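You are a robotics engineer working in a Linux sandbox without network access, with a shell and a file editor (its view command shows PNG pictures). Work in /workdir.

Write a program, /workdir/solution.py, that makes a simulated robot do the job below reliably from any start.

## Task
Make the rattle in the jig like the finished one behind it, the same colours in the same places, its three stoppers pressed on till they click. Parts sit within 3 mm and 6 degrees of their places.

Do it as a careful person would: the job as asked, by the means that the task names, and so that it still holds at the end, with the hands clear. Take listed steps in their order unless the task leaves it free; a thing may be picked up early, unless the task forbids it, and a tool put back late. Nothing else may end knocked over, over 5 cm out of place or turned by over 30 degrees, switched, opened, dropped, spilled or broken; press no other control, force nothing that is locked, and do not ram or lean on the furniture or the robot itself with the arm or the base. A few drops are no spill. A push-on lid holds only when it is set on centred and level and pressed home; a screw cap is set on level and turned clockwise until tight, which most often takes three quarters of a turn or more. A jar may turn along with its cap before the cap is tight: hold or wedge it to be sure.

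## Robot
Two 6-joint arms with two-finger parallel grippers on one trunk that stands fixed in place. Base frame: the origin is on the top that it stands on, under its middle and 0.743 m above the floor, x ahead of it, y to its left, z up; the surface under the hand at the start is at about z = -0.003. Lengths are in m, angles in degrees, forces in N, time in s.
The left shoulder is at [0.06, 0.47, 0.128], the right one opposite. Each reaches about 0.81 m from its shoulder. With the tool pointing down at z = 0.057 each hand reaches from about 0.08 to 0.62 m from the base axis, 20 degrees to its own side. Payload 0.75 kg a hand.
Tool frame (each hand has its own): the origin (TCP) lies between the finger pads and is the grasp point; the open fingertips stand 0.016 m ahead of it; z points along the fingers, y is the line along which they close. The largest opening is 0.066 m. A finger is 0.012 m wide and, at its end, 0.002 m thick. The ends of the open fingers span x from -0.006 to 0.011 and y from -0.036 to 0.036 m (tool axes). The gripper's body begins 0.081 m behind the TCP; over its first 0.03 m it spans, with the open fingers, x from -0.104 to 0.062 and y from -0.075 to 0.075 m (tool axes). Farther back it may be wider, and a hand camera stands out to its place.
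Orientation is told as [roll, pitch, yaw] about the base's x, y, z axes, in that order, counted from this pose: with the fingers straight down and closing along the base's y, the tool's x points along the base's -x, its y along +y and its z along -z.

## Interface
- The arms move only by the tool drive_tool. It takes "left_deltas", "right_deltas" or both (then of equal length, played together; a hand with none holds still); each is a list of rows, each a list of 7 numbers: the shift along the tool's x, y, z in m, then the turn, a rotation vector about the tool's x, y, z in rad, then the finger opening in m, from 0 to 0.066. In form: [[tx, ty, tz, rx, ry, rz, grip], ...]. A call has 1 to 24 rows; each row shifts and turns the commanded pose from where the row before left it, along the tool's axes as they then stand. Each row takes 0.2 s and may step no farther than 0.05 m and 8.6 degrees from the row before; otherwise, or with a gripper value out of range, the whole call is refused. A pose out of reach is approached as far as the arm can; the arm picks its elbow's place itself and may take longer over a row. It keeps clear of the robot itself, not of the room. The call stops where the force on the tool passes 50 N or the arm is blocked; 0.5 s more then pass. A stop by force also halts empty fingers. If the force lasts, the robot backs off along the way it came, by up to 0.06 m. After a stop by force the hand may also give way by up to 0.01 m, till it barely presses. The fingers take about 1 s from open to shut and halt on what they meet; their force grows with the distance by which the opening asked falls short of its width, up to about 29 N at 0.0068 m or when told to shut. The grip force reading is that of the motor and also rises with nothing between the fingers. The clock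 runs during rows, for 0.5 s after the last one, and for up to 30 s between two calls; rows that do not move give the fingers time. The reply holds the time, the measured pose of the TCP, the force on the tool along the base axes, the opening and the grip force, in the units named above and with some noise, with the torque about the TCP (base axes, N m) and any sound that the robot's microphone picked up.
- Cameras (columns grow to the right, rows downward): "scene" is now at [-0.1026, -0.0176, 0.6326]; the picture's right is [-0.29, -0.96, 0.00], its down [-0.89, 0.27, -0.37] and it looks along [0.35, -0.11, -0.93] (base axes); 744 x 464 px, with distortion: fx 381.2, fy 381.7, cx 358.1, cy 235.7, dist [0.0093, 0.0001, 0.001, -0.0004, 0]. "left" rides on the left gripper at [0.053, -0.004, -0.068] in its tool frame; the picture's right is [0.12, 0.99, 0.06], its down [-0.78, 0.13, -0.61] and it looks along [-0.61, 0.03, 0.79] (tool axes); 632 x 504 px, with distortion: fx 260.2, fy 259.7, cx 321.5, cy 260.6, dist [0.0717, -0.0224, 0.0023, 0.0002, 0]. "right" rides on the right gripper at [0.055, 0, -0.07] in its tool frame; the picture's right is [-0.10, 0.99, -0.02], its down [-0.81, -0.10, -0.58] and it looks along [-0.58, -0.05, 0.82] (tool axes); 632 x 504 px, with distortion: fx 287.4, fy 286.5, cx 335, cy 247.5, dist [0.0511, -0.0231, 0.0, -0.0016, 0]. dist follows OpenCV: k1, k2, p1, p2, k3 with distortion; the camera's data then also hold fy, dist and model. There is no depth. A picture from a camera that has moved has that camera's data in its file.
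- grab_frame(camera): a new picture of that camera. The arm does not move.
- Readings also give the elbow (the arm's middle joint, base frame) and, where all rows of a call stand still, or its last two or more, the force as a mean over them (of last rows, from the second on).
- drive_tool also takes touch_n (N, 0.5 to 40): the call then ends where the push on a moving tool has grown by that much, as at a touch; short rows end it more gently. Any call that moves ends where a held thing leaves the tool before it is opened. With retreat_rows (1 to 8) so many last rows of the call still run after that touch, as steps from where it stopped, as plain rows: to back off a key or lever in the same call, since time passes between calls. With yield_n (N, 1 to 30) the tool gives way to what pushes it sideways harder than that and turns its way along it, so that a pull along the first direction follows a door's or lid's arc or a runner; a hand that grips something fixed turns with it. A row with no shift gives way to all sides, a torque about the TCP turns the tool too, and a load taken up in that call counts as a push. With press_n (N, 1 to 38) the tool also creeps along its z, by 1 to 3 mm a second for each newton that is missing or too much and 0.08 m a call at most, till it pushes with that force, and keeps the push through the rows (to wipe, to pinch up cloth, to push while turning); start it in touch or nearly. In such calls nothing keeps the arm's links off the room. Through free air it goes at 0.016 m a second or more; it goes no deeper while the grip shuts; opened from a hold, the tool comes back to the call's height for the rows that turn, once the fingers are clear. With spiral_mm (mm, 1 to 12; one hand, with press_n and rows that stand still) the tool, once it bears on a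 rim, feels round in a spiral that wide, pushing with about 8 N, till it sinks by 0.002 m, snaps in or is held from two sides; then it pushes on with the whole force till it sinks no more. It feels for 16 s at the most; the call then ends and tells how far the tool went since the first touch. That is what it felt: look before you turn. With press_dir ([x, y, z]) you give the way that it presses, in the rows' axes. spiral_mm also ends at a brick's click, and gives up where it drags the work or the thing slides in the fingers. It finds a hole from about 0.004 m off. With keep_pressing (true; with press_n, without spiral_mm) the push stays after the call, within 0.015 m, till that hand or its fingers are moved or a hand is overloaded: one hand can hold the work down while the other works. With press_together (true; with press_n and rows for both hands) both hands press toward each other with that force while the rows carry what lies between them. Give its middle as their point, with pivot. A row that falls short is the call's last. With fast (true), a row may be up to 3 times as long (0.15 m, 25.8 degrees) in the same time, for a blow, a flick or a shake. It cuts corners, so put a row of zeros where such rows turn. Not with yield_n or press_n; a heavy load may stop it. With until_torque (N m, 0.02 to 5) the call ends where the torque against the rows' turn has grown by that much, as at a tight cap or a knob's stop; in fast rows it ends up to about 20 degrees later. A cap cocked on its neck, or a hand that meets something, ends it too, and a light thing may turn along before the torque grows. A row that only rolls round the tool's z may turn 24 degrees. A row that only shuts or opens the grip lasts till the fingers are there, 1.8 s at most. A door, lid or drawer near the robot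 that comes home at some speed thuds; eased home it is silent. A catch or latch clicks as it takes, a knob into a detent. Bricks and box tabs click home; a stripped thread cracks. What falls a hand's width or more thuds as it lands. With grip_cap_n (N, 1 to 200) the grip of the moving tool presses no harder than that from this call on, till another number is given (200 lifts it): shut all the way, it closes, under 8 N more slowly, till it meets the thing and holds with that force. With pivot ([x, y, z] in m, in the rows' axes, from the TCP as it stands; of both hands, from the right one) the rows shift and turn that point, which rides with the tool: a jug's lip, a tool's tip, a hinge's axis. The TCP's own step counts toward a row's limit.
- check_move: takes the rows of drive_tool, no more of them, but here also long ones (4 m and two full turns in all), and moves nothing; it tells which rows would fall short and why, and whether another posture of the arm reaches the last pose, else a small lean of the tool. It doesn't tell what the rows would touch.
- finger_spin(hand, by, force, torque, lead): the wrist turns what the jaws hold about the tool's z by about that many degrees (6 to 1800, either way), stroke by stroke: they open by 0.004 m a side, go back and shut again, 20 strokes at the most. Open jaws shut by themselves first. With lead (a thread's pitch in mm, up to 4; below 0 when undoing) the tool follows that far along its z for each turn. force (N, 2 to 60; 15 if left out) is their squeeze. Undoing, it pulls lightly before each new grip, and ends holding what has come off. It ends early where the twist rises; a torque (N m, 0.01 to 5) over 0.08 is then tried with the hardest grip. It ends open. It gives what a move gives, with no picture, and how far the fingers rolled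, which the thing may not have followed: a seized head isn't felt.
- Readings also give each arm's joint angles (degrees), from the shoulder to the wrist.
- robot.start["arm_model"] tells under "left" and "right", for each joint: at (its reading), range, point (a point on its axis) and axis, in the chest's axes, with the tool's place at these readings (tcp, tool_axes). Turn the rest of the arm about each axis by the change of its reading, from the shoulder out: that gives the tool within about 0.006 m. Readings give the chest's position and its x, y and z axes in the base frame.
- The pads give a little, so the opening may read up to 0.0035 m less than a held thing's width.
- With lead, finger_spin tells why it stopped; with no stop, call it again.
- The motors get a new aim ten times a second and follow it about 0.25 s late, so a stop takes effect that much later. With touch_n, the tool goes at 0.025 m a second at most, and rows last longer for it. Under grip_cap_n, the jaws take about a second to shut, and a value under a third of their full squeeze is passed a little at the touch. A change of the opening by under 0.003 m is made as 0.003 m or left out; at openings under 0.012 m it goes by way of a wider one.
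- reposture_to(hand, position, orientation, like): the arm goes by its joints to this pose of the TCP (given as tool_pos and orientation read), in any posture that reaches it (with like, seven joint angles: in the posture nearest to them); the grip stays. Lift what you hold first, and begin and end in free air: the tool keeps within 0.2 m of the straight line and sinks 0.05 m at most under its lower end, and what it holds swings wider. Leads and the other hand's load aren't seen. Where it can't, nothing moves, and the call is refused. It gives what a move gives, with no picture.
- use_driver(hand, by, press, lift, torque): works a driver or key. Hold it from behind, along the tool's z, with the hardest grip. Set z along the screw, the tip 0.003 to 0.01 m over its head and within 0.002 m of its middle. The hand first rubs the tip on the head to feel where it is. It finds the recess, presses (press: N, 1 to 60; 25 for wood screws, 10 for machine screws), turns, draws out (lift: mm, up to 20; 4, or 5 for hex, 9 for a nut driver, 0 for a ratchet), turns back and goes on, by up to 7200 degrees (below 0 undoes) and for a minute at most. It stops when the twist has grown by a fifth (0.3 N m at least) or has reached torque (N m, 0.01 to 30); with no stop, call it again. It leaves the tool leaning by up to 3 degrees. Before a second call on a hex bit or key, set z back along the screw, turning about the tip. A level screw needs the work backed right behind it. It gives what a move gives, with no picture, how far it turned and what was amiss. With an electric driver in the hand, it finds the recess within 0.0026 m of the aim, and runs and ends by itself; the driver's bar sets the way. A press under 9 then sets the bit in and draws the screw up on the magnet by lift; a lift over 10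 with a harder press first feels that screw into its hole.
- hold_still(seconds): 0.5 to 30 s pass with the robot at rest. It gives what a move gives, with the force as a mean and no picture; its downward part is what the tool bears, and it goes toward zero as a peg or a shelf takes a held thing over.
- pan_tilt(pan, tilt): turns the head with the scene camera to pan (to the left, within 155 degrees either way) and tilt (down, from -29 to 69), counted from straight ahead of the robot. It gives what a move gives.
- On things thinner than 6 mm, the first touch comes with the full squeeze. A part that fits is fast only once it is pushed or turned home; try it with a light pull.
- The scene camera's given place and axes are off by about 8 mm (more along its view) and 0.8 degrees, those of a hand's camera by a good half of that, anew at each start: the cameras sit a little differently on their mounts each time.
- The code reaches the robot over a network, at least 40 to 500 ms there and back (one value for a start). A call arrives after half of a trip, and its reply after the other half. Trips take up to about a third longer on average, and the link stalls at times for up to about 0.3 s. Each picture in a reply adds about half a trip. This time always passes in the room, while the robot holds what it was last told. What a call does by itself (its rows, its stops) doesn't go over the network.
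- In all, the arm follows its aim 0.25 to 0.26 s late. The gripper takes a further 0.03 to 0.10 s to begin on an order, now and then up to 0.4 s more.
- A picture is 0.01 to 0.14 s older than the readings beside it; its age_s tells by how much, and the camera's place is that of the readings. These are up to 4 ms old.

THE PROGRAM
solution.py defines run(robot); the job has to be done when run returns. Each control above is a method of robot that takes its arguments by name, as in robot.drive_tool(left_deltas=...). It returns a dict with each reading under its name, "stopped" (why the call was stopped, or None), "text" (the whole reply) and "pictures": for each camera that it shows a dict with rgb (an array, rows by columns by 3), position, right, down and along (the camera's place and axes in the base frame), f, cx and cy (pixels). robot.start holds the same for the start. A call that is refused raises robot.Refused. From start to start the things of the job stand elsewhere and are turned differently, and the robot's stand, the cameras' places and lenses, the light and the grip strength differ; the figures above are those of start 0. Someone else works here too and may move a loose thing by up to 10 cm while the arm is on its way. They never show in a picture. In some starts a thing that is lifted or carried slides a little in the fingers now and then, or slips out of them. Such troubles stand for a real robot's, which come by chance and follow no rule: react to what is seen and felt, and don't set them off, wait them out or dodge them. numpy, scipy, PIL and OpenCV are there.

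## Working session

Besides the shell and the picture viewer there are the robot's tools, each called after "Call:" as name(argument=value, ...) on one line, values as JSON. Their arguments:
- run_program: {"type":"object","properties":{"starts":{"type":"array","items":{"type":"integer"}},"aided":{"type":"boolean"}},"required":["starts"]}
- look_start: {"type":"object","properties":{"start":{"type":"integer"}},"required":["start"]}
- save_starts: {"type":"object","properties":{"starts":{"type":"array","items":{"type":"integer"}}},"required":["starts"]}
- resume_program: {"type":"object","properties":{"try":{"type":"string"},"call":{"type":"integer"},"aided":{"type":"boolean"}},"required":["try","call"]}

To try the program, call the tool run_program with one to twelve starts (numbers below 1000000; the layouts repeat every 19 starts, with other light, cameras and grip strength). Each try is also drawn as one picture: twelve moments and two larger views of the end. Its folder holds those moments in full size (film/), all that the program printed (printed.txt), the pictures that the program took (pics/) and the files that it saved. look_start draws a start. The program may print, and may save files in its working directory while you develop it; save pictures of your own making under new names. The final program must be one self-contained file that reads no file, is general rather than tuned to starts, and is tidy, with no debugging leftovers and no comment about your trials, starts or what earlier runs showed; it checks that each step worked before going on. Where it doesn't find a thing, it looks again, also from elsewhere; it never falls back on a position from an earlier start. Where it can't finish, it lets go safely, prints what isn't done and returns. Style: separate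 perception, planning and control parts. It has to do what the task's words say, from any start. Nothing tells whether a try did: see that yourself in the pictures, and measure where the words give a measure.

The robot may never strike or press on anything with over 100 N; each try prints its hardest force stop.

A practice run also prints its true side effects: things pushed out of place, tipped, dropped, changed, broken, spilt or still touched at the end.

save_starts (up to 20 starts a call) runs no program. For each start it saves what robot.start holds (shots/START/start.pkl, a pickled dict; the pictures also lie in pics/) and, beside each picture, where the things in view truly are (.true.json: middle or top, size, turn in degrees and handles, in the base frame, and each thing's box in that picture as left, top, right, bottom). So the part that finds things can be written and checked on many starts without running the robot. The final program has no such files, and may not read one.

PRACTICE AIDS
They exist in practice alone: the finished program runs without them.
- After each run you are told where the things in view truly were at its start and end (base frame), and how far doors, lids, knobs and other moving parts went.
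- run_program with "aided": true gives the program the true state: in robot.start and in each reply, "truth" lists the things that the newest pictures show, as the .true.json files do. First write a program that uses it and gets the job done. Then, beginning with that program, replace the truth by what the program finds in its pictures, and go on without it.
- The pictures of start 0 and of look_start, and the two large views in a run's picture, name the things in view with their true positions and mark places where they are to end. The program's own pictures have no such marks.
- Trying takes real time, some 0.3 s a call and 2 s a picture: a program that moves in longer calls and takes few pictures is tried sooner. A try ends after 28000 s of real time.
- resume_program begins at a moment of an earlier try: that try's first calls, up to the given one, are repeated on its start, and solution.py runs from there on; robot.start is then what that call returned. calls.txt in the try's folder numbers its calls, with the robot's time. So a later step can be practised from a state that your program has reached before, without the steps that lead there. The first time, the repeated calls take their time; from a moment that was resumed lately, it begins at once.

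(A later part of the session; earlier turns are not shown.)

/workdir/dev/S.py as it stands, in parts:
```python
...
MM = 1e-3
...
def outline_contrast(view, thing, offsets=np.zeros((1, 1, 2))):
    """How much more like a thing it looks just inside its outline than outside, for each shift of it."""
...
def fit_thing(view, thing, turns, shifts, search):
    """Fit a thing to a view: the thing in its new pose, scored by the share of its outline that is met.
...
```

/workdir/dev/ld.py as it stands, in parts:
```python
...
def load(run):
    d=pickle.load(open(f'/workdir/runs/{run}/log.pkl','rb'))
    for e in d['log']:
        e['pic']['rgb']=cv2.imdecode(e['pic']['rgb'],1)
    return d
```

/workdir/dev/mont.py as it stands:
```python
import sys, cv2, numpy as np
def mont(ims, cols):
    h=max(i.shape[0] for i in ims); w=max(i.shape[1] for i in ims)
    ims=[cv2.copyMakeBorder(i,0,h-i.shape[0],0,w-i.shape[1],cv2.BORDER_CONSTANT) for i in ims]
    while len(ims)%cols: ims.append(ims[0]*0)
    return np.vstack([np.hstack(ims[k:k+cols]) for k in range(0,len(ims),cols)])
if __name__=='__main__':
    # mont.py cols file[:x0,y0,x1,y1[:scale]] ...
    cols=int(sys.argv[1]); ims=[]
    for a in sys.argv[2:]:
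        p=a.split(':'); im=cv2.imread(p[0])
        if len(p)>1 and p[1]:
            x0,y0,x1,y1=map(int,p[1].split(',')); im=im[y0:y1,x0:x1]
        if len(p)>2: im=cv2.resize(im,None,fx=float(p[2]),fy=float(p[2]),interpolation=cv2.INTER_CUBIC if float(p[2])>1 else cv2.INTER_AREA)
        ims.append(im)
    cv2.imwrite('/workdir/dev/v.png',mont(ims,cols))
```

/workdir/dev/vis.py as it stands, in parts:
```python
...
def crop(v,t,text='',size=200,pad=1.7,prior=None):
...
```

```bash
cd /workdir && cat src/60_job.py; cat dev/dbg.py; cat dev/rp.py; cat dev/ed.py
```

```text
# ======================================================================================
# The job
# ======================================================================================


SQUEEZE = {CAP: 12, BEAD: 20, STOPPER: 20}  # newtons at the most
PINCH = (200, 4)  # hard, to shut against the table's friction, then light, lest the cone be squeezed out


class GiveUp(Exception):
    """The job cannot be finished."""


class Assembler:
    def __init__(self, robot):
        start = robot.start
        kinematics = {side: Kinematics(start["arm_model"][side], start["chest position"]) for side in SIDES}
        brackets = {side: invert(read_pose(start, side)) @ View(side, start["pictures"][side]).nominal for side in SIDES}
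        self.robot = robot
        self.calibration = Calibration(kinematics, brackets)
        self.bench = Bench(self.calibration)
        self.planner = Planner(self.bench)
        self.arms = {side: Arm(robot, side, self.calibration) for side in SIDES}
        self.parked = set()
        self.arm = self.arms["right"]
        self.held = None  # the part in the working hand, in the tool's frame
        self.passed = None  # a part that has just been laid on the handle
        self.unchecked = False  # whether a part has been at a pin since that pin was last looked at
        self.setbacks = 0
        self.pattern = None

    @property
    def variation(self):
        """An angle that changes with each setback, so that a step is not tried the same way again."""
        return (0, 35, -35, 70, -70)[self.setbacks % 5] * DEG

    # ---- moving about

    def go(self, poses, width=None):
        """Take the working arm to the first of these poses to which there is a clear path."""
        arm = self.arm
        width = arm.width if width is None else width
        for pose in itertools.islice(poses, 6):
            path = self.planner.route(arm.side, arm.pose, pose, max(width, arm.opening))
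            if path is not None:
                self.parked.discard(arm.side)
                arm.width = min(width, MAX_OPENING)
                arm.follow(path)
                return pose
        raise NoWay(f"the {arm.side} arm has no clear way")

    def park(self, *sides):
        for side in sorted(set(sides) - self.parked):
            self.arm = self.arms[side]
            self.go(self.planner.parkings(side))
            self.parked.add(side)

    def work_with(self, side):
        self.park(*set(SIDES) - {side})
        self.arm = self.arms[side]
        return self.arm

    def hand_view(self, point, yaw, height, behind):
        """A view of a point by the working hand, or None if the hand cannot get there."""
        try:
            self.go(self.planner.viewpoints(self.arm.side, point, yaw, height, behind), MAX_OPENING)
        except NoWay:
            return None
        return self.arm.look()

    def head_view(self, pan=0.0, tilt=60.0):
        self.robot.pan_tilt(pan=pan, tilt=tilt)
        view = View("scene", self.robot.grab_frame(camera="scene")["pictures"]["scene"])
        self.calibration.place(view)
        return view

    # ---- getting ready

    def find_jig_and_stand(self):
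        for side, arm in self.arms.items():
            raised = shifted(arm.pose, UP * np.clip(0.22 - arm.pose[2, 3], 0, 0.02))
            drawn_in = self.planner.drawn_in(side, self.planner.bearing(side, raised[:3, 3]))
            arm.follow(self.planner.swing(side, raised, drawn_in, 0)[1:])
        for pan, tilt in HEAD_POSES:
            view = self.head_view(pan, tilt)
            if self.calibration.find_jig(view) and self.bench.find_stand(view):
                return True
        return False

    def calibrate(self, side):
        """Show a hand's camera the jig from several sides."""
        self.work_with(side)
        calibration = self.calibration
        near, far = (0.09, 0.0) if side == self.planner.threading_side() else (-0.09, -0.03)
        views, fitted, before = [], 0, (calibration.state, calibration.covariance)
        for x, swerve, height in ((near, 0, 0.22), (far, 60, 0.18), (near, 120, 0.18), (near, -60, 0.18), (far, -100, 0.18),
                                  (far, 30, 0.25), (near, -30, 0.25), (near, 90, 0.2), (far, 0, 0.18)):
            point = apply(calibration.jig(), [x, 0, PADDLE_TOP])
            view = self.hand_view(point, self.planner.bearing(side, point) + swerve * DEG + self.variation, height, height / 4)
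            if view is not None:
                views.append(view)
                fitted += calibration.track_jig(view, first=fitted == 0) is not None
            if fitted >= 5:
                break
        if fitted >= 4 and calibration.learn_from_fingers(views):
            return True
        calibration.state, calibration.covariance = before
        return False

    def read_pattern(self):
        """Read the finished rattle's colours till two views agree."""
        self.work_with(self.planner.threading_side())
        readings = []
        for swerve, behind in ((0, 0.18), (12, 0.18), (-12, 0.18), (0, 0.22), (25, 0.22), (-25, 0.22), (0, 0.26)):
            stand = self.bench.stand
            point = apply(stand @ ON_STAND, [PIN_X[1], 0, SEATS[1]])
            view = self.hand_view(point, heading(stand[:, 1]) + swerve * DEG, 0.55 * behind, behind)
            self.pattern = self.bench.read_pattern(view) if view and self.bench.find_stand(view) else None
            if self.pattern and self.pattern in readings:
                return True
            readings.append(self.pattern)
        return False

    def survey(self, pan=0.0, tilt=60.0):
        """Look over the whole table with the head camera; tells whether parts may lie on it."""
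        self.park(*SIDES)
        view = self.head_view(pan, tilt)
        self.calibration.learn_from_jig(view)
        self.bench.find_boards(view)
        self.bench.spot_parts(view)
        return bool(self.bench.parts)

    # ---- finding a part

    def inspect(self, point):
        """Look at a place from two sides; gives the parts that are seen there."""
        self.work_with(self.planner.side_for(point))
        bearing = self.planner.bearing(self.arm.side, point)
        views = [self.hand_view(point + turn(z=bearing) @ [0, aside, 0], bearing + self.variation, 0.135, 0.02)
                 for aside in (0.04, -0.04)]
        return self.bench.examine(views, point) if all(views) else []

    def follow_leads(self, colour):
        """Visit the places where the map has a part of this colour; gives the first that is there, or None."""
        for _ in range(8):
            leads = [part for part in self.bench.parts if part.colour == colour]
            if not leads:
                break
            lead = max(leads, key=lambda part: part.score)
            for part in sorted(self.inspect(lead.centre), key=lambda part: length(part.centre - lead.centre)):
                if (part.colour == colour and length(part.centre - lead.centre) < 0.03
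                        and self.planner.side_for(part.centre, self.arm.side) == self.arm.side):
                    return part
            lead.score -= 0.4
            self.bench.parts = [part for part in self.bench.parts if part is not lead] + [lead] * int(lead.score > 3)
            self.setbacks += 1
        return None

    def find(self, colour):
        """A loose part of this colour, with the hand that is to take it at work."""
        if self.passed is not None:
            part, self.passed = self.passed, None
            self.work_with(self.planner.threading_side())
            return part
        searches = [functools.partial(self.survey, *angles) for angles in HEAD_POSES]
        searches += [functools.partial(self.inspect, point) for point in self.planner.sweep(SHAPES[colour])]
        for search in searches:
            part = self.follow_leads(colour)
            if part is not None:
                part.score = JUST_HANDLED
                return part
            self.bench.missing = colour
            search()
        raise GiveUp(f"no {colour} {SHAPES[colour].name} was found")

    # ---- handling a part

    def sight(self, part, search):
        """The part as the working hand sees it now."""
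        view = self.arm.look()
        if self.planner.on_rest(part.centre):
            self.calibration.learn_from_jig(view.without([part.points], 10))
        part = fit_thing(view, part, np.radians([1.5, 1.5, 8]), 0.7 * MM, search)
        if not confirmed(view, part):
            raise Mishap("the part is no longer where it was")
        return part

    def approach(self, part):
        """Bring the open fingers over a part; gives the grasp that they are set for."""
        for grasp in self.planner.grasps(self.arm.side, part, facing(self.arm.pose) + self.variation)[:16:2]:
            try:
                self.go([shifted(grasp.pose, UP * 22 * MM)], grasp.opening)
                return grasp
            except NoWay:
                continue
        raise Mishap("there is no room for the fingers")

    def straddle(self, part, grasp):
        """Lower the open fingers around a part, evenly on both sides; gives the part as last seen."""
        arm, planner = self.arm, self.planner

        def pose_for(seen):
            return shifted(grasp.pose, planner.grip_point(seen) - planner.grip_point(part))

        near = self.sight(part, 8 * MM)
        arm.settle(shifted(pose_for(near), UP * 15 * MM), 1 * MM, 3 * MM)
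        arm.glide(shifted(pose_for(near), -UP * 8 * MM * grasp.pinch), 4 * MM)
        for _ in range(4):
            near = self.sight(near, 4 * MM)
            miss = apply(invert(arm.pose) @ pose_for(near), PAD) - PAD
            if grasp.pinch or (abs(miss) < np.array([1.5, 0.7 if part.shape is CAP else 1.2, 1.5]) * MM).all():
                break
            arm.settle(pose_for(near), 0.7 * MM, 1.3 * MM)
        return near

    def pick(self, part):
        arm = self.arm
        grasp = self.approach(part)
        near = self.straddle(part, grasp)
        for squeeze in PINCH if grasp.pinch else [SQUEEZE[part.shape]]:
            arm.set_width(2 * part.radius - 7 * MM, squeeze)
        if abs(arm.opening - 2 * part.radius) > (5 if grasp.pinch else 3) * MM:
            raise Mishap("the fingers have not closed squarely on the part")
        held = near.seen_in(invert(arm.pose))
        held.pose[1, 3] = 0
        if held.shape is BEAD and held.axis[2] > 0:
            held.pose = held.pose @ frame(turn(y=np.pi))
        self.held = held
        self.bench.parts.remove(part)
        arm.rise(0.04 if grasp.pinch else 0.03)
        self.check_held()

    def check_held(self):
        """See how the held part sits in the fingers; gives the view with that part hidden."""
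        view = self.arm.look()
        part = fit_thing(view, self.held.seen_in(view.tool), 4 * DEG, 0.7 * MM, 6 * MM)
        if not self.arm.gripping or not confirmed(view, part):
            raise Mishap("the part does not sit in the fingers")
        self.held = part.seen_in(invert(view.tool))
        return view.without([part.points])

    def let_go(self):
        self.arm.set_width(2 * self.held.radius + 12 * MM)
        self.held = None
        self.arm.rise(0.025)

    def lay(self, poses):
        """Lay the held part down with the hand in one of these poses."""
        arm = self.arm
        above = self.go(shifted(pose, UP * 0.02) for pose in poses)
        arm.settle(shifted(above, -UP * 0.012), 1.5 * MM, 3 * MM)
        arm.glide(shifted(above, -UP * 0.02), 4 * MM)
        self.bench.parts.append(Thing(self.held.colour, arm.pose @ self.held.pose, JUST_HANDLED))
        self.let_go()

    def set_down(self):
        """Leave the held part upright for the threading hand: a bottle top on the handle, else on the table."""
        planner, side, held, rest = self.planner, self.arm.side, self.held, self.bench.rest
        if held.shape is CAP and held.axis[2] < -np.cos(40 * DEG):
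            along = rest[:3, 0] * np.sign(rest[:3, 0] @ (rest[:3, 3] - planner.shoulder(side)))
            self.lay(planner.carries(side, held, rest[:3, 3] + UP * MM, heading(along), 20 * DEG))
            self.passed = self.bench.parts[-1]
        else:
            spots = planner.free_spots({side, planner.threading_side()})[:12:3]
            self.lay(pose for lean in (30 * DEG, 130 * DEG) for spot in spots
                     for pose in planner.carries(side, held, spot, planner.bearing(side, spot), lean))

    def recover(self):
        """After a mishap: empty the hand and raise it. A part that it has lost is sought under it first."""
        arm, held = self.arm, self.held
        if held is not None and arm.gripping:
            arm.rise()
            self.set_down()
            return
        self.held = None
        under_hand = [*apply(arm.pose, PAD)[:2], self.calibration.table + 10 * MM]
        arm.set_width(arm.width + 18 * MM * arm.closed)
        arm.rise()
        if held is not None:
            self.survey()
            self.bench.missing = held.colour
            self.bench.parts.append(Thing(held.colour, frame(origin=under_hand), JUST_HANDLED))

    # ---- at the jig

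    def find_stick(self, view):
        stick = self.calibration.track_jig(view)
        if stick is None:
            raise Mishap("the jig is not in view")
        return stick

    def aim(self, pin):
        """The tool's pose in which the mouth of the held part's hole meets the pin's tip, by a new view."""
        tip = apply(self.find_stick(self.check_held()), [PIN_X[pin], 0, PIN_TOP])
        mouth = self.held.centre + self.held.axis * self.held.half * (1 if self.held.shape is CAP else -1)
        return frame(self.arm.pose[:3, :3], tip) @ frame(origin=-mouth)

    def thread(self, pin):
        """Bring the held part over a pin and down on it."""
        arm, jig = self.arm, self.calibration.jig()
        arm.clicked, self.unchecked = False, True
        point = apply(jig, [PIN_X[pin], 8 * MM, PIN_TOP]) + UP * 0.018
        self.go(self.planner.carries(arm.side, self.held, point, heading(jig[:, 1]), 4 * DEG))
        goal = self.aim(pin)
        for _ in range(4):
            arm.glide(shifted(goal, UP * 11 * MM))
            arm.settle(shifted(goal, UP * 3 * MM), 1.5 * MM, 1.5 * MM)
            goal = self.aim(pin)
            arm.settle(shifted(goal, UP * 3 * MM), 0.6 * MM, 2 * MM)
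            arm.glide(shifted(goal, -UP * 10 * MM), 2 * MM)
            goal = goal if arm.clicked else self.aim(pin)
            if arm.clicked or (goal - arm.pose)[2, 3] > 4.5 * MM:
                self.let_go()
                return
        raise Mishap("the part does not go on the pin")

    def seated(self, colour, pin):
        """Whether the next place on a pin holds a part of this colour, as seen from here or from aside."""
        jig, place = self.calibration.jig(), seat(pin, self.calibration.filled[pin])
        arm = self.work_with(self.planner.threading_side())
        others = (self.hand_view((jig @ place)[:3, 3], heading(jig[:, 1]) + swerve, 0.13, 0.04) for swerve in (0.4, -0.4))
        for view in filter(None, itertools.chain([arm.look()], others)):
            stick = self.calibration.track_jig(view) if length((view.pose - jig @ place)[:3, 3]) < 0.22 else None
            if stick is not None:
                part = fit_thing(view, Thing(colour, stick @ place), 3 * DEG, [0.7 * MM, 0.7 * MM, 4 * MM], 5 * MM)
                if confirmed(view, part) and part.score > 0.7 and length(part.centre - (stick @ place)[:3, 3]) < 5 * MM:
                    return True
        return False

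    def mount(self, colour, pin):
        """Take a part one stage on, to the threading hand or onto the pin; tells whether it is seated."""
        if not self.unchecked:
            self.pick(self.find(colour))
            if self.arm.side != self.planner.threading_side() or self.held.axis[2] > -np.cos(26 * DEG):
                self.set_down()
                return False
            self.thread(pin)
        seated, self.unchecked = self.seated(colour, pin), False
        self.calibration.filled[pin] += seated
        return seated

    def press_home(self, pin):
        """Press the stopper on a pin with both fingertips; tells whether it has clicked."""
        arm = self.arm
        if not arm.clicked:
            arm.set_width(4.5 * MM)
            top = apply(self.find_stick(arm.look()) @ seat(pin, 3), UP * (STOPPER.half + 1.5 * MM))
            poses = [hand_pose(top, facing(arm.pose), own=TIP), frame(arm.pose[:3, :3], top) @ frame(origin=-TIP)]
            pose = poses[0] if self.planner.reaches(arm.side, poses[0], 0.03) else poses[1]
            arm.settle(shifted(pose, UP * 4 * MM), 0.8 * MM, 2 * MM)
            arm.glide(shifted(pose, -UP * 3 * MM), 2 * MM)
            arm.press()
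            arm.rise(0.02)
        return arm.clicked

    # ---- the whole job

    def insist(self, failure, step, *arguments, times=3):
        """Repeat a step till it tells that it has worked, and put the hand in order after each mishap."""
        self.setbacks, upset = 0, False
        for _ in range(times):
            try:
                if upset:
                    self.recover()
                upset = False
                if step(*arguments):
                    return
            except Mishap:
                self.setbacks, upset = self.setbacks + 1, True
        raise GiveUp(failure)

    def assemble(self):
        self.insist("the jig and the finished rattle were not found", self.find_jig_and_stand)
        for side in sorted(SIDES, key=lambda side: side != self.planner.threading_side()):
            self.insist(f"the {side} hand's camera could not be calibrated", self.calibrate, side)
        self.insist("the finished rattle's colours could not be read", self.read_pattern)
        self.insist("the table could not be looked over", self.survey)
        for layer, pin in itertools.product(range(4), range(3)):
            colour, self.bench.missing = self.pattern[pin][layer], None
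            self.insist(f"the {colour} {LAYERS[layer].name} did not get onto pin {pin + 1}", self.mount, colour, pin, times=20)
            if LAYERS[layer] is STOPPER:
                self.insist(f"the stopper on pin {pin + 1} did not click", self.press_home, pin, times=6)

    def withdraw(self):
        """Leave both hands empty and clear of the work."""
        if self.held is not None or self.arm.closed:
            self.recover()
        self.park(*SIDES)
        return True


def run(robot):
    job = Assembler(robot)
    for stage in (job.assemble, functools.partial(job.insist, "the hands could not be drawn back", job.withdraw)):
        try:
            stage()
        except (GiveUp, robot.Refused) as failure:
            print(f"Not done: {failure}. The three pins hold {job.calibration.filled} of their 4 parts each.")
# ---------------------------------------------------------------- debug hooks (never in the final file)
import pickle, time, traceback, copy, sys
np.set_printoptions(linewidth=220, suppress=True, precision=1)
_ERR = []; _LOG = []; _REC = []; _N = [0]; _TRUTH = {}
def log(*a): _LOG.append(' '.join(str(x) for x in a))
def _short(a):
    if isinstance(a, Thing): return f'<{a.colour} {a.centre*1e3} ax{a.axis*57.3} q{a.score:.2f}>'
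    if isinstance(a, Grasp): return f'<grasp {_short(a.pose)} w{a.opening*1e3:.0f} c{a.cost:.1f}>'
    if isinstance(a, View): return f'view{a.n}'
    if isinstance(a, np.ndarray) and a.shape == (4, 4): return f'{a[:3,3]*1e3}y{facing(a)*57.3:.0f}t{a[:2,2]*57.3}'
    if isinstance(a, np.ndarray): return str(a*1e3) if a.size < 7 else 'arr'
    if isinstance(a, float): return f'{a:.4g}'
    if isinstance(a, (list, tuple)): return '[' + ' '.join(_short(x) for x in a[:8]) + ']'
    return str(a)[:60] if isinstance(a, (str, int, bool, type(None), np.bool_)) else ''
class _Spy:
    def __init__(s, r): s.r = r; s.start = r.start; s.Refused = r.Refused
    def __getattr__(s, name):
        def call(**kw):
            _N[0] += 1
            rep = getattr(s.r, name)(**kw)
            known = ('left_', 'right_', 'chest', 'head', 'clock', 'stopped', 'text', 'pictures', 'truth', 'taken', 'left joints', 'right joints')
            extra = {k: v for k, v in rep.items() if not k.startswith(known)}
            if name == 'drive_tool':
                for side in SIDES:
                    if side + '_deltas' in kw:
                        log(f'    #{_N[0]} t{rep["clock"]:.0f} {side[0]} n{len(kw[side+"_deltas"])}', np.array(rep[side+'_tool_pos'])*1e3, rep[side+'_orientation'], 'F', rep[side+'_ft_force'],
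                            f'w{kw[side+"_deltas"][-1][6]*1e3:.1f}>{rep[side+"_opening"]*1e3:.1f}/{rep[side+"_finger_force"]}', {k: v for k, v in kw.items() if 'deltas' not in k} or '', rep['stopped'] or '', extra or '')
                if 'press_n' in kw: log('      TEXT', [l for l in rep['text'].split('\n') if not l.startswith(known)])
            elif extra: log('    extra', extra)
            for t in rep.get('truth') or []: _TRUTH.setdefault(_N[0], []).append(t)
            return rep
        return call
_vi = View.__init__
def _vinit(s, *a): _vi(s, *a); s.n = _N[0]
View.__init__ = _vinit
def _lite(v):
    if isinstance(v, list): return [_lite(x) for x in v]
    if not isinstance(v, View): return (v.colour, v.pose.copy(), v.score, v.spread) if isinstance(v, Thing) else v
    d = {k: x for k, x in v.__dict__.items() if k not in ('rgb', 'cache', 'hidden')}; d['hidden'] = cv2.imencode('.png', v.hidden)[1]; return d
_DEPTH = []; _SNAP = []
def _plain(x):
    if isinstance(x, Thing): return ('THING', x.colour, x.pose.copy(), x.score, x.spread.copy())
    if isinstance(x, (list, tuple)): return type(x)(map(_plain, x))
    return copy.deepcopy(x)
def _unplain(x):
    if isinstance(x, tuple) and len(x) == 5 and isinstance(x[0], str) and x[0] == 'THING': return Thing(*x[1:])
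    if isinstance(x, (list, tuple)): return type(x)(map(_unplain, x))
    return x
def _objs(j): return [j, j.calibration, j.bench, j.arms['left'], j.arms['right']]
def _snap(j, name, args):
    skip = ('robot', 'calibration', 'bench', 'planner', 'arms', 'arm', 'kinematics')
    _SNAP.append(dict(n=_N[0], name=name, args=_plain(args), side=j.arm.side, state=[{k: _plain(v) for k, v in o.__dict__.items() if k not in skip} for o in _objs(j)]))
def _restore(j, snap):
    for o, d in zip(_objs(j), snap['state']): o.__dict__.update({k: _unplain(v) for k, v in d.items()})
    j.arm = j.arms[snap['side']]; _N[0] = snap['n']
    args = list(_unplain(snap['args']))
    return [min(j.bench.parts, key=lambda p: length(p.centre - a.centre)) if isinstance(a, Thing) else a for a in args]
def _trace(owner, name, quiet_in=(), rec=False, enter=False):
    f = owner[name] if isinstance(owner, dict) else getattr(owner, name, None)
    if f is None: return
    def g(*a, **k):
        quiet = any(q in _DEPTH for q in quiet_in)
        if enter and name in ('mount', 'pick', 'thread', 'set_down', 'press_home', 'recover', 'find', 'pass_on', 'finish', 'turn_over'): _snap(a[0], name, a[1:])
        if enter: log(' ' * len(_DEPTH) + f'>{name}', *map(_short, a))
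        pre = copy.deepcopy({q: x for q, x in a[0].__dict__.items() if q != 'kinematics'}) if rec and isinstance(a[0], Calibration) else None
        args = [_lite(x) for x in a[pre is not None:]] if rec else None
        _DEPTH.append(name); t = time.process_time()
        try: r = f(*a, **k)
        except Exception as e:
            if not getattr(e, 'told', 0): log('!!', name, repr(e)); e.told = 1; _ERR.append(f'{_N[0]}{name}')
            raise
        finally: _DEPTH.pop()
        if rec and not quiet: _REC.append(dict(name=name, ctx=list(_DEPTH), args=args, pre=pre, out=_lite(r), q=_LASTFIT[0]))
        if name == 'check_held': log('      held', _short(a[0].held))
        if name == 'aim': log('      aim-pose', (r - a[0].arm.pose)[:3, 3] * 1e3)
        if not quiet and not (name == 'locate_part' and r is None) and (not enter or r is not None): log(' ' * len(_DEPTH) + f'{name}', *([] if enter else map(_short, a[:3 if name != 'fit_thing' else 2])), '->', _short(r), _LASTFIT[0] if rec else '', f'{time.process_time()-t:.1f}s')
        return r
    if isinstance(owner, dict): owner[name] = g
    else: setattr(owner, name, g)
_LASTFIT = [None]; _fo = fit_outline
def fit_outline(*a):
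    f = _fo(*a); _LASTFIT[0] = f'{f.matched}/{f.tried}' + (f' wob{f.values[35:44]*np.r_[[57.3]*3,[1e3]*5,57.3]} tab{f.values[32]*1e3:.1f} s{f.values[34]:.3f}' if len(f.values) > 40 else f' sw{f.values[6]:.2f}'); return f
_trace(globals(), 'fit_thing', ('locate_part',), True); _trace(globals(), 'locate_part', (), True)
for _n in ('learn_from_jig', 'learn_from_fingers'): _trace(Calibration, _n, (), True)
for _n in ('find_stand', 'read_pattern', 'find_boards'): _trace(Bench, _n)

for _n, _f in list(vars(Assembler).items()):
    if callable(_f) and _n not in ('__init__', 'work_with', 'assemble', 'park', 'insist', 'hand_view', 'follow_leads', 'straddle'): _trace(Assembler, _n, enter=True)
_af = Arm.follow
def _follow(s, path, *a, **k):
    r = _af(s, path, *a, **k); log('      miss', (s.pose - path[-1])[:3, 3] * 1e3, 'dq*10', (s.joints + s.calibration.offsets(s.side) - s.kinematics.inverse(path[-1])) * 573, 'lag', s.lag / s.PLAY); return r
Arm.follow = _follow
_ai = Assembler.__init__; _JOB = []
def _ainit(s, r): _ai(s, r); _JOB.append(s)
Assembler.__init__ = _ainit
_run = run
def run(robot):
    try: _run(_Spy(robot))
    except BaseException: log(traceback.format_exc()); print(traceback.format_exc()[-90:])
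    finally:
        open('log.txt', 'w').write('\n'.join(_LOG))
        print('calls', _N[0], 'cpu', round(time.process_time()), 'filled', _JOB[0].calibration.filled, *_ERR[:12])
        pickle.dump(dict(rec=_REC, snap=_SNAP, truth=_TRUTH, start={k: v for k, v in robot.start.items() if k != 'pictures'}), open('rec.pkl', 'wb'))
# rebuild the calibration of a run from its log and pictures
from rec import *
import json,re
def replay(r,upto):
    st=pickle.load(open(f'../shots/{r.split(":")[1]}/start.pkl','rb'))
    kin={s:Kinematics(st['arm_model'][s],st['chest position']) for s in SIDES}
    c=Calibration(kin,{s:invert(rp(st,s))@View(s,st['pictures'][s]).nominal for s in SIDES})
    op={'l':.066,'r':.066}; V={}; first=True; cal=[]
    def view(n):
        if n not in V:
            f=picfile(r,n); d=json.load(open(f[:-3]+'json')); d['rgb']=cv2.imread(f)[...,::-1]; v=View(f[:-4].split('_')[-1],d); v.n=n; c.place(v)
            if v.name!='scene': v.opening=op[v.name[0]]; v=v.without(finger_bodies(v))
            V[n]=v
        return V[n]
    for l in open(rundir(r)+'/log.txt'):
        m=re.match(r'\s+#\d+ t\d+ (\w).*>([\d.]+)/',l)
        if m: op[m.group(1)]=float(m.group(2))/1e3
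        if '>calibrate' in l: first=True; cal=[]
        if 'learn_from_fingers' in l: c.learn_from_fingers(cal)
        m=re.match(r'>mount\s+\w+ (\d)',l)
        if m: pin=int(m.group(1))
        if l.startswith('mount -> True'): c.filled[pin]+=1
        m=re.search(r'(learn_from_jig|fit_thing)\s+view(\d+)',l)
        if m:
            n=int(m.group(2))
            if n>upto: break
            if m.group(1)=='learn_from_jig' and n not in V:
                v=view(n); cal.append(v)
                if v.name=='scene': c.find_jig(v) if len(V)==1 else c.learn_from_jig(v)
                else: first&=c.track_jig(v,first) is None
            view(n)
    return c,V
def logged(r,n,scale):
    for l in open(rundir(r)+'/log.txt'):
        m=re.search(rf'fit_thing view{n} <(\w+) \[(.*?)\] ax\[(.*?)\]',l)
        if m: return Thing(m.group(1),frame(turn_between(UP,unit(np.array(m.group(3).split(),float)))*scale,np.array(m.group(2).split(),float)/1e3))
if __name__=='__main__':
    ims=[]; keep=[]
    for r,n,s in (('21:1',59,8),('21:5',86,4),('21:9',58,8),('21:3',76,8),('21:11',191,4),('21:8',305,8),('21:1',243,6),('21:12',208,6),('21:2',223,6),('21:8',513,6)):
        c,V=replay(r,n); p=logged(r,n,c.scale); keep.append((r,V[n],p,s))
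        t=fit_thing(V[n],p,np.radians([1.5,1.5,8]),.7*MM,s*MM); ims.append(crop(V[n],t,f'{r} {t.score:.2f}',300,prior=p))
    pickle.dump(keep,open('hard.pkl','wb'))
    cv2.imwrite('v.png',mont(ims,5))
def sub(f,a,b):
    import glob
    p=glob.glob(f'/workdir/src/{f}*')[0]; s=open(p).read(); assert s.count(a)==1,(f,a,s.count(a)); open(p,'w').write(s.replace(a,b))
def between(f,a,b,new):
    """replace from the start of a up to the start of b (None: end of file)"""
    import glob
    p=glob.glob(f'/workdir/src/{f}*')[0]; s=open(p).read(); assert s.count(a)==1,(f,a,s.count(a)); i=s.index(a); j=len(s) if b is None else s.index(b,i+1); open(p,'w').write(s[:i]+new+s[j:])
```

```bash
cd /workdir && cat dev/rec.py dev/t24.py dev/pics.py dev/fits.py dev/lg.py dev/er.py dev/build.py dev/t18.py dev/t20.py; ls dev; ls runs | tail -30
```

```text
from vis import *
import pickle,glob
def rundir(r):
    a,b=r.split(':'); return f'/workdir/runs/{int(a):03d}_start{b}'
_c={}
import functools
@functools.cache
def picmap(r):
    calls=[int(l.split()[0]) for l in open(rundir(r)+'/calls.txt') if 'grab_frame' in l]
    files=sorted((f for f in glob.glob(rundir(r)+'/pics/*.png') if '/000_' not in f),key=lambda f:int(f.split('/')[-1].split('_')[0]))
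    if len(calls)!=len(files): print('pics',len(files),'grabs',len(calls))
    return dict(zip(calls,files))
def picfile(r,n): return picmap(r)[n]
def mkview(r,d):
    v=object.__new__(View); v.__dict__.update(d); v.hidden=cv2.imdecode(d['hidden'],0); f=picfile(r,d['n'])
    if f not in _c:
        if len(_c)>20: _c.clear()
        _c[f]=(cv2.imread(f)[...,::-1].astype(np.float32),{})
    v.rgb,v.cache=_c[f]; return v
def full(r,x):
    if isinstance(x,dict) and 'focal' in x: return mkview(r,x)
    if isinstance(x,tuple) and len(x) in (3,4) and isinstance(x[0],str): return Thing(*x)
    return x
@functools.cache
def raw(r): return pickle.load(open(rundir(r)+'/rec.pkl','rb'))
def recs(r,names=None,lo=0,hi=1e9):
    for e in raw(r)['rec']:
        if (names is None or e['name'] in names) and lo<=e['args'][0]['n']<=hi:
            yield dict(e,args=[full(r,x) for x in e['args']],out=full(r,e['out']))
def mkcal(r,pre):
    st=raw(r)['start']; c=object.__new__(Calibration); c.__dict__.update(pre); c.kinematics={s:Kinematics(st['arm_model'][s],st['chest position']) for s in SIDES}; return c
from rec import *
import sys
r=sys.argv[1]; col=sys.argv[2]; ims=[]
for n in map(int,sys.argv[3:]):
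    es=list(recs(r,['locate_part'],n,n))
    for e in es:
        if e['args'][1]==col:
            v,_,p,s=e['args'][:4]; t=fit_thing(v,Thing(col,frame(np.eye(3)*s,p)),1.5*DEG,10*MM,7*MM); print(n,(p*1e3).round(),t.score,outline_contrast(v,t))
    im=cv2.imread(picfile(r,n)); L=likeness(col,cv2.GaussianBlur(im[...,::-1].astype(np.float32),(0,0),1))
    ims+=[im,cv2.cvtColor(np.clip(L*120,0,255).astype(np.uint8),cv2.COLOR_GRAY2BGR)]
cv2.imwrite('v.png',mont([i[:330] for i in ims],2))
from rec import *
import sys
ims=[]
for n in sys.argv[2:]:
    im=cv2.imread(picfile(sys.argv[1],int(n))); cv2.putText(im,n,(5,20),0,.7,(255,0,255),2); ims.append(im)
cv2.imwrite('v.png',mont(ims,min(3,len(ims))))
from rec import *
import sys
lo,hi=(int(sys.argv[2]),int(sys.argv[3])) if len(sys.argv)>3 else (0,1e9); want=sys.argv[4] if len(sys.argv)>4 else ''
ims=[]
for r in sys.argv[1].split(','):
  for e in recs(r,('locate_part',) if want=='loc' else ('fit_thing',),lo,hi):
    v=e['args'][0]; t=e['out']
    if want=='loc': ims.append(crop(v,t or Thing(e['args'][1],frame(origin=e['args'][2])),f"#{v.n} {e['args'][1]} {t and round(t.score,2)}",160)); continue
    if (t.colour=='wood')!=(want=='examine') or ('read_pattern' in e['ctx'] and not want) or (want and want not in e['ctx']+[t.colour]): continue
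    d=(t.centre-e['args'][1].centre)@v.tool[:3,:3]*1e3
    ims.append(crop(v,t,f"#{v.n} {e['ctx'][-1]} q{t.score:.2f}\n{d[0]:.1f} {d[1]:.1f} {d[2]:.1f} tilt{np.degrees(np.arccos(t.axis[2])):.1f}",prior=e['args'][1]))
cv2.imwrite('v.png',mont(ims[:72],min(9,len(ims))))
import sys,re
a,b=sys.argv[1].split(':'); lo,hi=int(sys.argv[2]),int(sys.argv[3]); skip=sys.argv[4] if len(sys.argv)>4 else 'miss|>check|>find_stick|find_stick|^ *check_held|^ *aim |>aim|>sight|^ *sight|viewpoint|>go|>let_go'
n=0
for l in open(f'/workdir/runs/{int(a):03d}_start{b}/log.txt'):
    m=re.match(r'\s+#(\d+)',l) or re.search(r'view(\d+)',l)
    if m: n=max(n,int(m.group(1)))
    if lo<=n<=hi and not re.search(skip,l):
        l=re.sub(r' +',' ',l.strip()).replace('[ ','[').replace(' ]',']')
        l=re.sub(r'^(fit_thing view\d+) <.*?> ->',r'\1',l); l=re.sub(r'wob\[\S+ \S+ \S+','wob[',l)
        l=re.sub(r" \{'stops so far.*?\}",'',l)
        if l!=globals().get('last'): print(l[:330])
        last=l
# one line per run: mounts and errors
import sys,glob,re
for a in sys.argv[1:]:
  for d in sorted(glob.glob(f'/workdir/runs/{int(a.split(":")[0]):03d}_start{a.split(":")[1] if ":" in a else "*"}')):
    try: L=open(d+'/log.txt').read().split('\n')
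    except OSError: continue
    n=0; out=[]; cur=''; shown=''
    for l in L:
        m=re.match(r'\s+#(\d+)',l) or re.search(r'view(\d+)',l)
        if m: n=max(n,int(m.group(1)))
        m=re.match(r'>(mount|press_home)\s+(\w+)\s*(\d?)',l)
        if m: cur=(m.group(2)[:3]+m.group(3)) if m.group(1)=='mount' else 'press'+m.group(2)
        e=None
        if l.startswith('!!'): e=l.split()[1]+('(stop)' if 'stopped' in l else '')
        elif 'seated -> False' in l: e='unseated'
        elif 'press_home -> False' in l: e='noclick'
        elif '>survey' in l and n>60: e='survey'
        elif re.search(r'(calibrate|read_pattern|and_stand) -> False',l): e=l.split()[0]
        if e:
            if cur!=shown: out.append(f'[{cur}]'); shown=cur
            out.append(f'{n}{e}')
    print(d.split('/')[-1],n,*out[:40])
import sys,glob,os
os.chdir('/workdir')
src='\n\n'.join(open(f).read() for f in sorted(glob.glob('src/*.py')))
open('dev/S.py','w').write(src)
if len(sys.argv)>1:
    extra=''.join('\n\n'+open(f'dev/{a}.py').read() for a in sys.argv[1:] if a!='final')
    open('solution.py','w').write(src+extra)
print(src.count('\n'),'lines')
# locate_part over recorded calls: true / false positives
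from rec import *
import S,collections,sys
L=pickle.load(open('layouts.pkl','rb')); T=collections.defaultdict(list); ims=[]; miss=[]
for r in sys.argv[1].split(','):
    lay=L[int(r.split(':')[1])%19]; stick=np.array([t['centre'] for t in lay if 'stick' in t['name']][0])
    for e in recs(r,('locate_part',)):
        v,c,p=e['args'][:3]; tr=np.array([t['centre'] for t in lay if t['name'].startswith(c if c!='orange' else 'stopper')])
        n=locate_part(*e['args']); true=length((tr-p)[:,:2]).min()<0.02
        if n is None: continue
        k=outline_contrast(v,n)[0]; shown=v.shows(v.project(n.points)).mean()
        if true: T[c].append((n.score,k,shown))
        if not true and not (SHAPES[c] is CAP and n.score>.8) or n.score<.7: ims.append(crop(v,n,f"{r}#{v.n} {c}\nq{n.score:.2f} c{k:.2f} s{shown:.1f}",130))
for c,a in T.items(): print(c,len(a),'p5',np.percentile(a,5,axis=0).round(2),'p25',np.percentile(a,25,axis=0).round(2))
print(len(ims)); cv2.imwrite('v.png',mont(ims[::len(ims)//66+1],11))
# head-camera checks on the saved starts
from rec import *
import sys,json
L=pickle.load(open('layouts.pkl','rb'))
for n in map(int,sys.argv[1:]):
    st=pickle.load(open(f'../shots/{n}/start.pkl','rb'))
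    class R: start=st
    j=Assembler(R); v=View('scene',st['pictures']['scene']); j.calibration.place(v)
    if not j.calibration.find_jig(v): print(n,'nojig'); continue
    if not j.bench.find_stand(v): print(n,'nostand'); continue
    lay=L[n%19]; g=lambda s:np.array([t['centre'] for t in lay if t['name']==s][0])
    err=(j.bench.stand[:3,3]-j.bench.ground[:3,3]-g('finished rattle')+g('rattle stick'))[:2]
    j.bench.spot_parts(v); out=[]
    for t in lay:
        c='orange' if t['name']=='stopper' else t['name'].split()[0]
        if c in PART_COLOURS:
            ps=[p for p in j.bench.parts if p.colour==c]; k=[i for i,p in enumerate(ps) if length((p.centre-t['centre'])[:2])<0.035]
            if not k or k[0]>={'orange':3}.get(c,1+(SHAPES[c] is CAP)): out.append(c+(str(k[0]) if k else '-'))
    print(n,int(length(err)*1e3),*out,end=' | ')
S.py
ba0.py
ba1.py
ba_007_start14.pkl
ba_007_start19.pkl
ba_007_start3.pkl
ba_007_start4.pkl
bad.py
base.py
build.py
dbg.py
ed.py
er.py
err1.py
exp1.py
exp2.py
exp3.py
exp4.py
exp5.py
fing.py
fits.py
fr.py
hard.pkl
jf.py
layouts.pkl
ld.py
lg.py
m0.png
m1.png
m2.png
m3.png
m4.png
mont.py
pics.py
plot.py
pr.py
pr2.py
rec.py
rp.py
st.py
t1.py
t10.py
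t11.py
t12.py
t13.py
t14.py
t15.py
t16.py
t17.py
t18.py
t19.py
t2.py
t20.py
t21.py
t22.py
t23.py
t24.py
t25.py
t26.py
t3.py
t4.py
t5.py
t6.py
t7.py
t8.py
t9.py
v.png
vis.py
013_start14
013_start6
014_start14
015_start1
015_start10
015_start14
015_start6
016_start1
016_start14
017_start1
017_start14
018_start6
019_start14
019_start6
020_start0
020_start13
020_start16
020_start4
020_start5
020_start7
021_start1
021_start10
021_start11
021_start12
021_start2
021_start3
021_start4
021_start5
021_start8
021_start9
```

```bash
cd /workdir && cat dev/vis.py && cd dev && cat > t27.py <<'E'
from rec import *
H=pickle.load(open('hard.pkl','rb')); ims=[]
for r,v,p,s in H:
    v.cache={}
    t=fit_thing(v,p,np.radians([1.5,1.5,8]),.7*MM,s*MM); ims.append(crop(v,t,f'{r} {t.score:.2f} c{outline_contrast(v,t)[0]:.2f}',300,prior=p))
    print(r,v.n,p.colour,((t.centre-p.centre)*1e3).round(1),round(t.score,2))
cv2.imwrite('v.png',mont(ims,5))
E
python3 t27.py
```

```text
from S import *
from mont import mont
def rp(rep,s): return frame(Rotation.from_euler('xyz',rep[s+'_orientation'],degrees=True).as_matrix()@FINGERS_DOWN,rep[s+'_tool_pos'])
def crop(v,t,text='',size=200,pad=1.7,prior=None):
    c=v.project(t.centre); r=max(12,pad*abs(v.project(t.points)-c).max()); k=size/2/r
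    M=np.array([[k,0,size/2-k*c[0]],[0,k,size/2-k*c[1]]])
    im=cv2.warpAffine(v.rgb.astype(np.uint8)[...,::-1],M,(size,size),flags=cv2.INTER_CUBIC)
    for th,col in ((prior,(255,255,0)),(t,(255,0,255))):
        if th is None: continue
        P=v.project(apply(th.pose,np.vstack([outline_of(v,th.shape,th.pose)]+([circle(th.shape.ring,th.shape.half,24),[0,0,th.shape.half]] if th.shape.ring and th is t else [[0,0,th.shape.half]]))))
        for p in P[v.shows(P)][::1 if th is t else 4]: cv2.circle(im,tuple(np.round((M[:,:2]@p+M[:,2])*8).astype(int)),5,col,-1,cv2.LINE_AA,3)
    for i,l in enumerate(text.split('\n')):
        cv2.putText(im,l,(2,11+12*i),0,.38,(0,0,0),3); cv2.putText(im,l,(2,11+12*i),0,.38,(255,255,255),1)
    return im
21:1 59 red [ 0.1  0.2 -1.2] 0.16
21:5 86 red [ 0.7 -0.3 -1. ] 0.33
21:9 58 red [-0.5  0.2 -1. ] 0.02
21:3 76 red [1.3 3.1 0.7] 0.02
21:11 191 yellow [-0.2  0.3 -2.7] 0.91
21:8 305 yellow [-0.2  1.  -0.1] 0.49
21:1 243 white [ 0.2 -0.9 -0.3] 0.43
21:12 208 white [-0.8 -0.4  0.3] 0.17
21:2 223 white [ 0.1 -0.4 -0.3] 0.57
21:8 513 orange [-3.8  0.8 -1.5] 0.16
```

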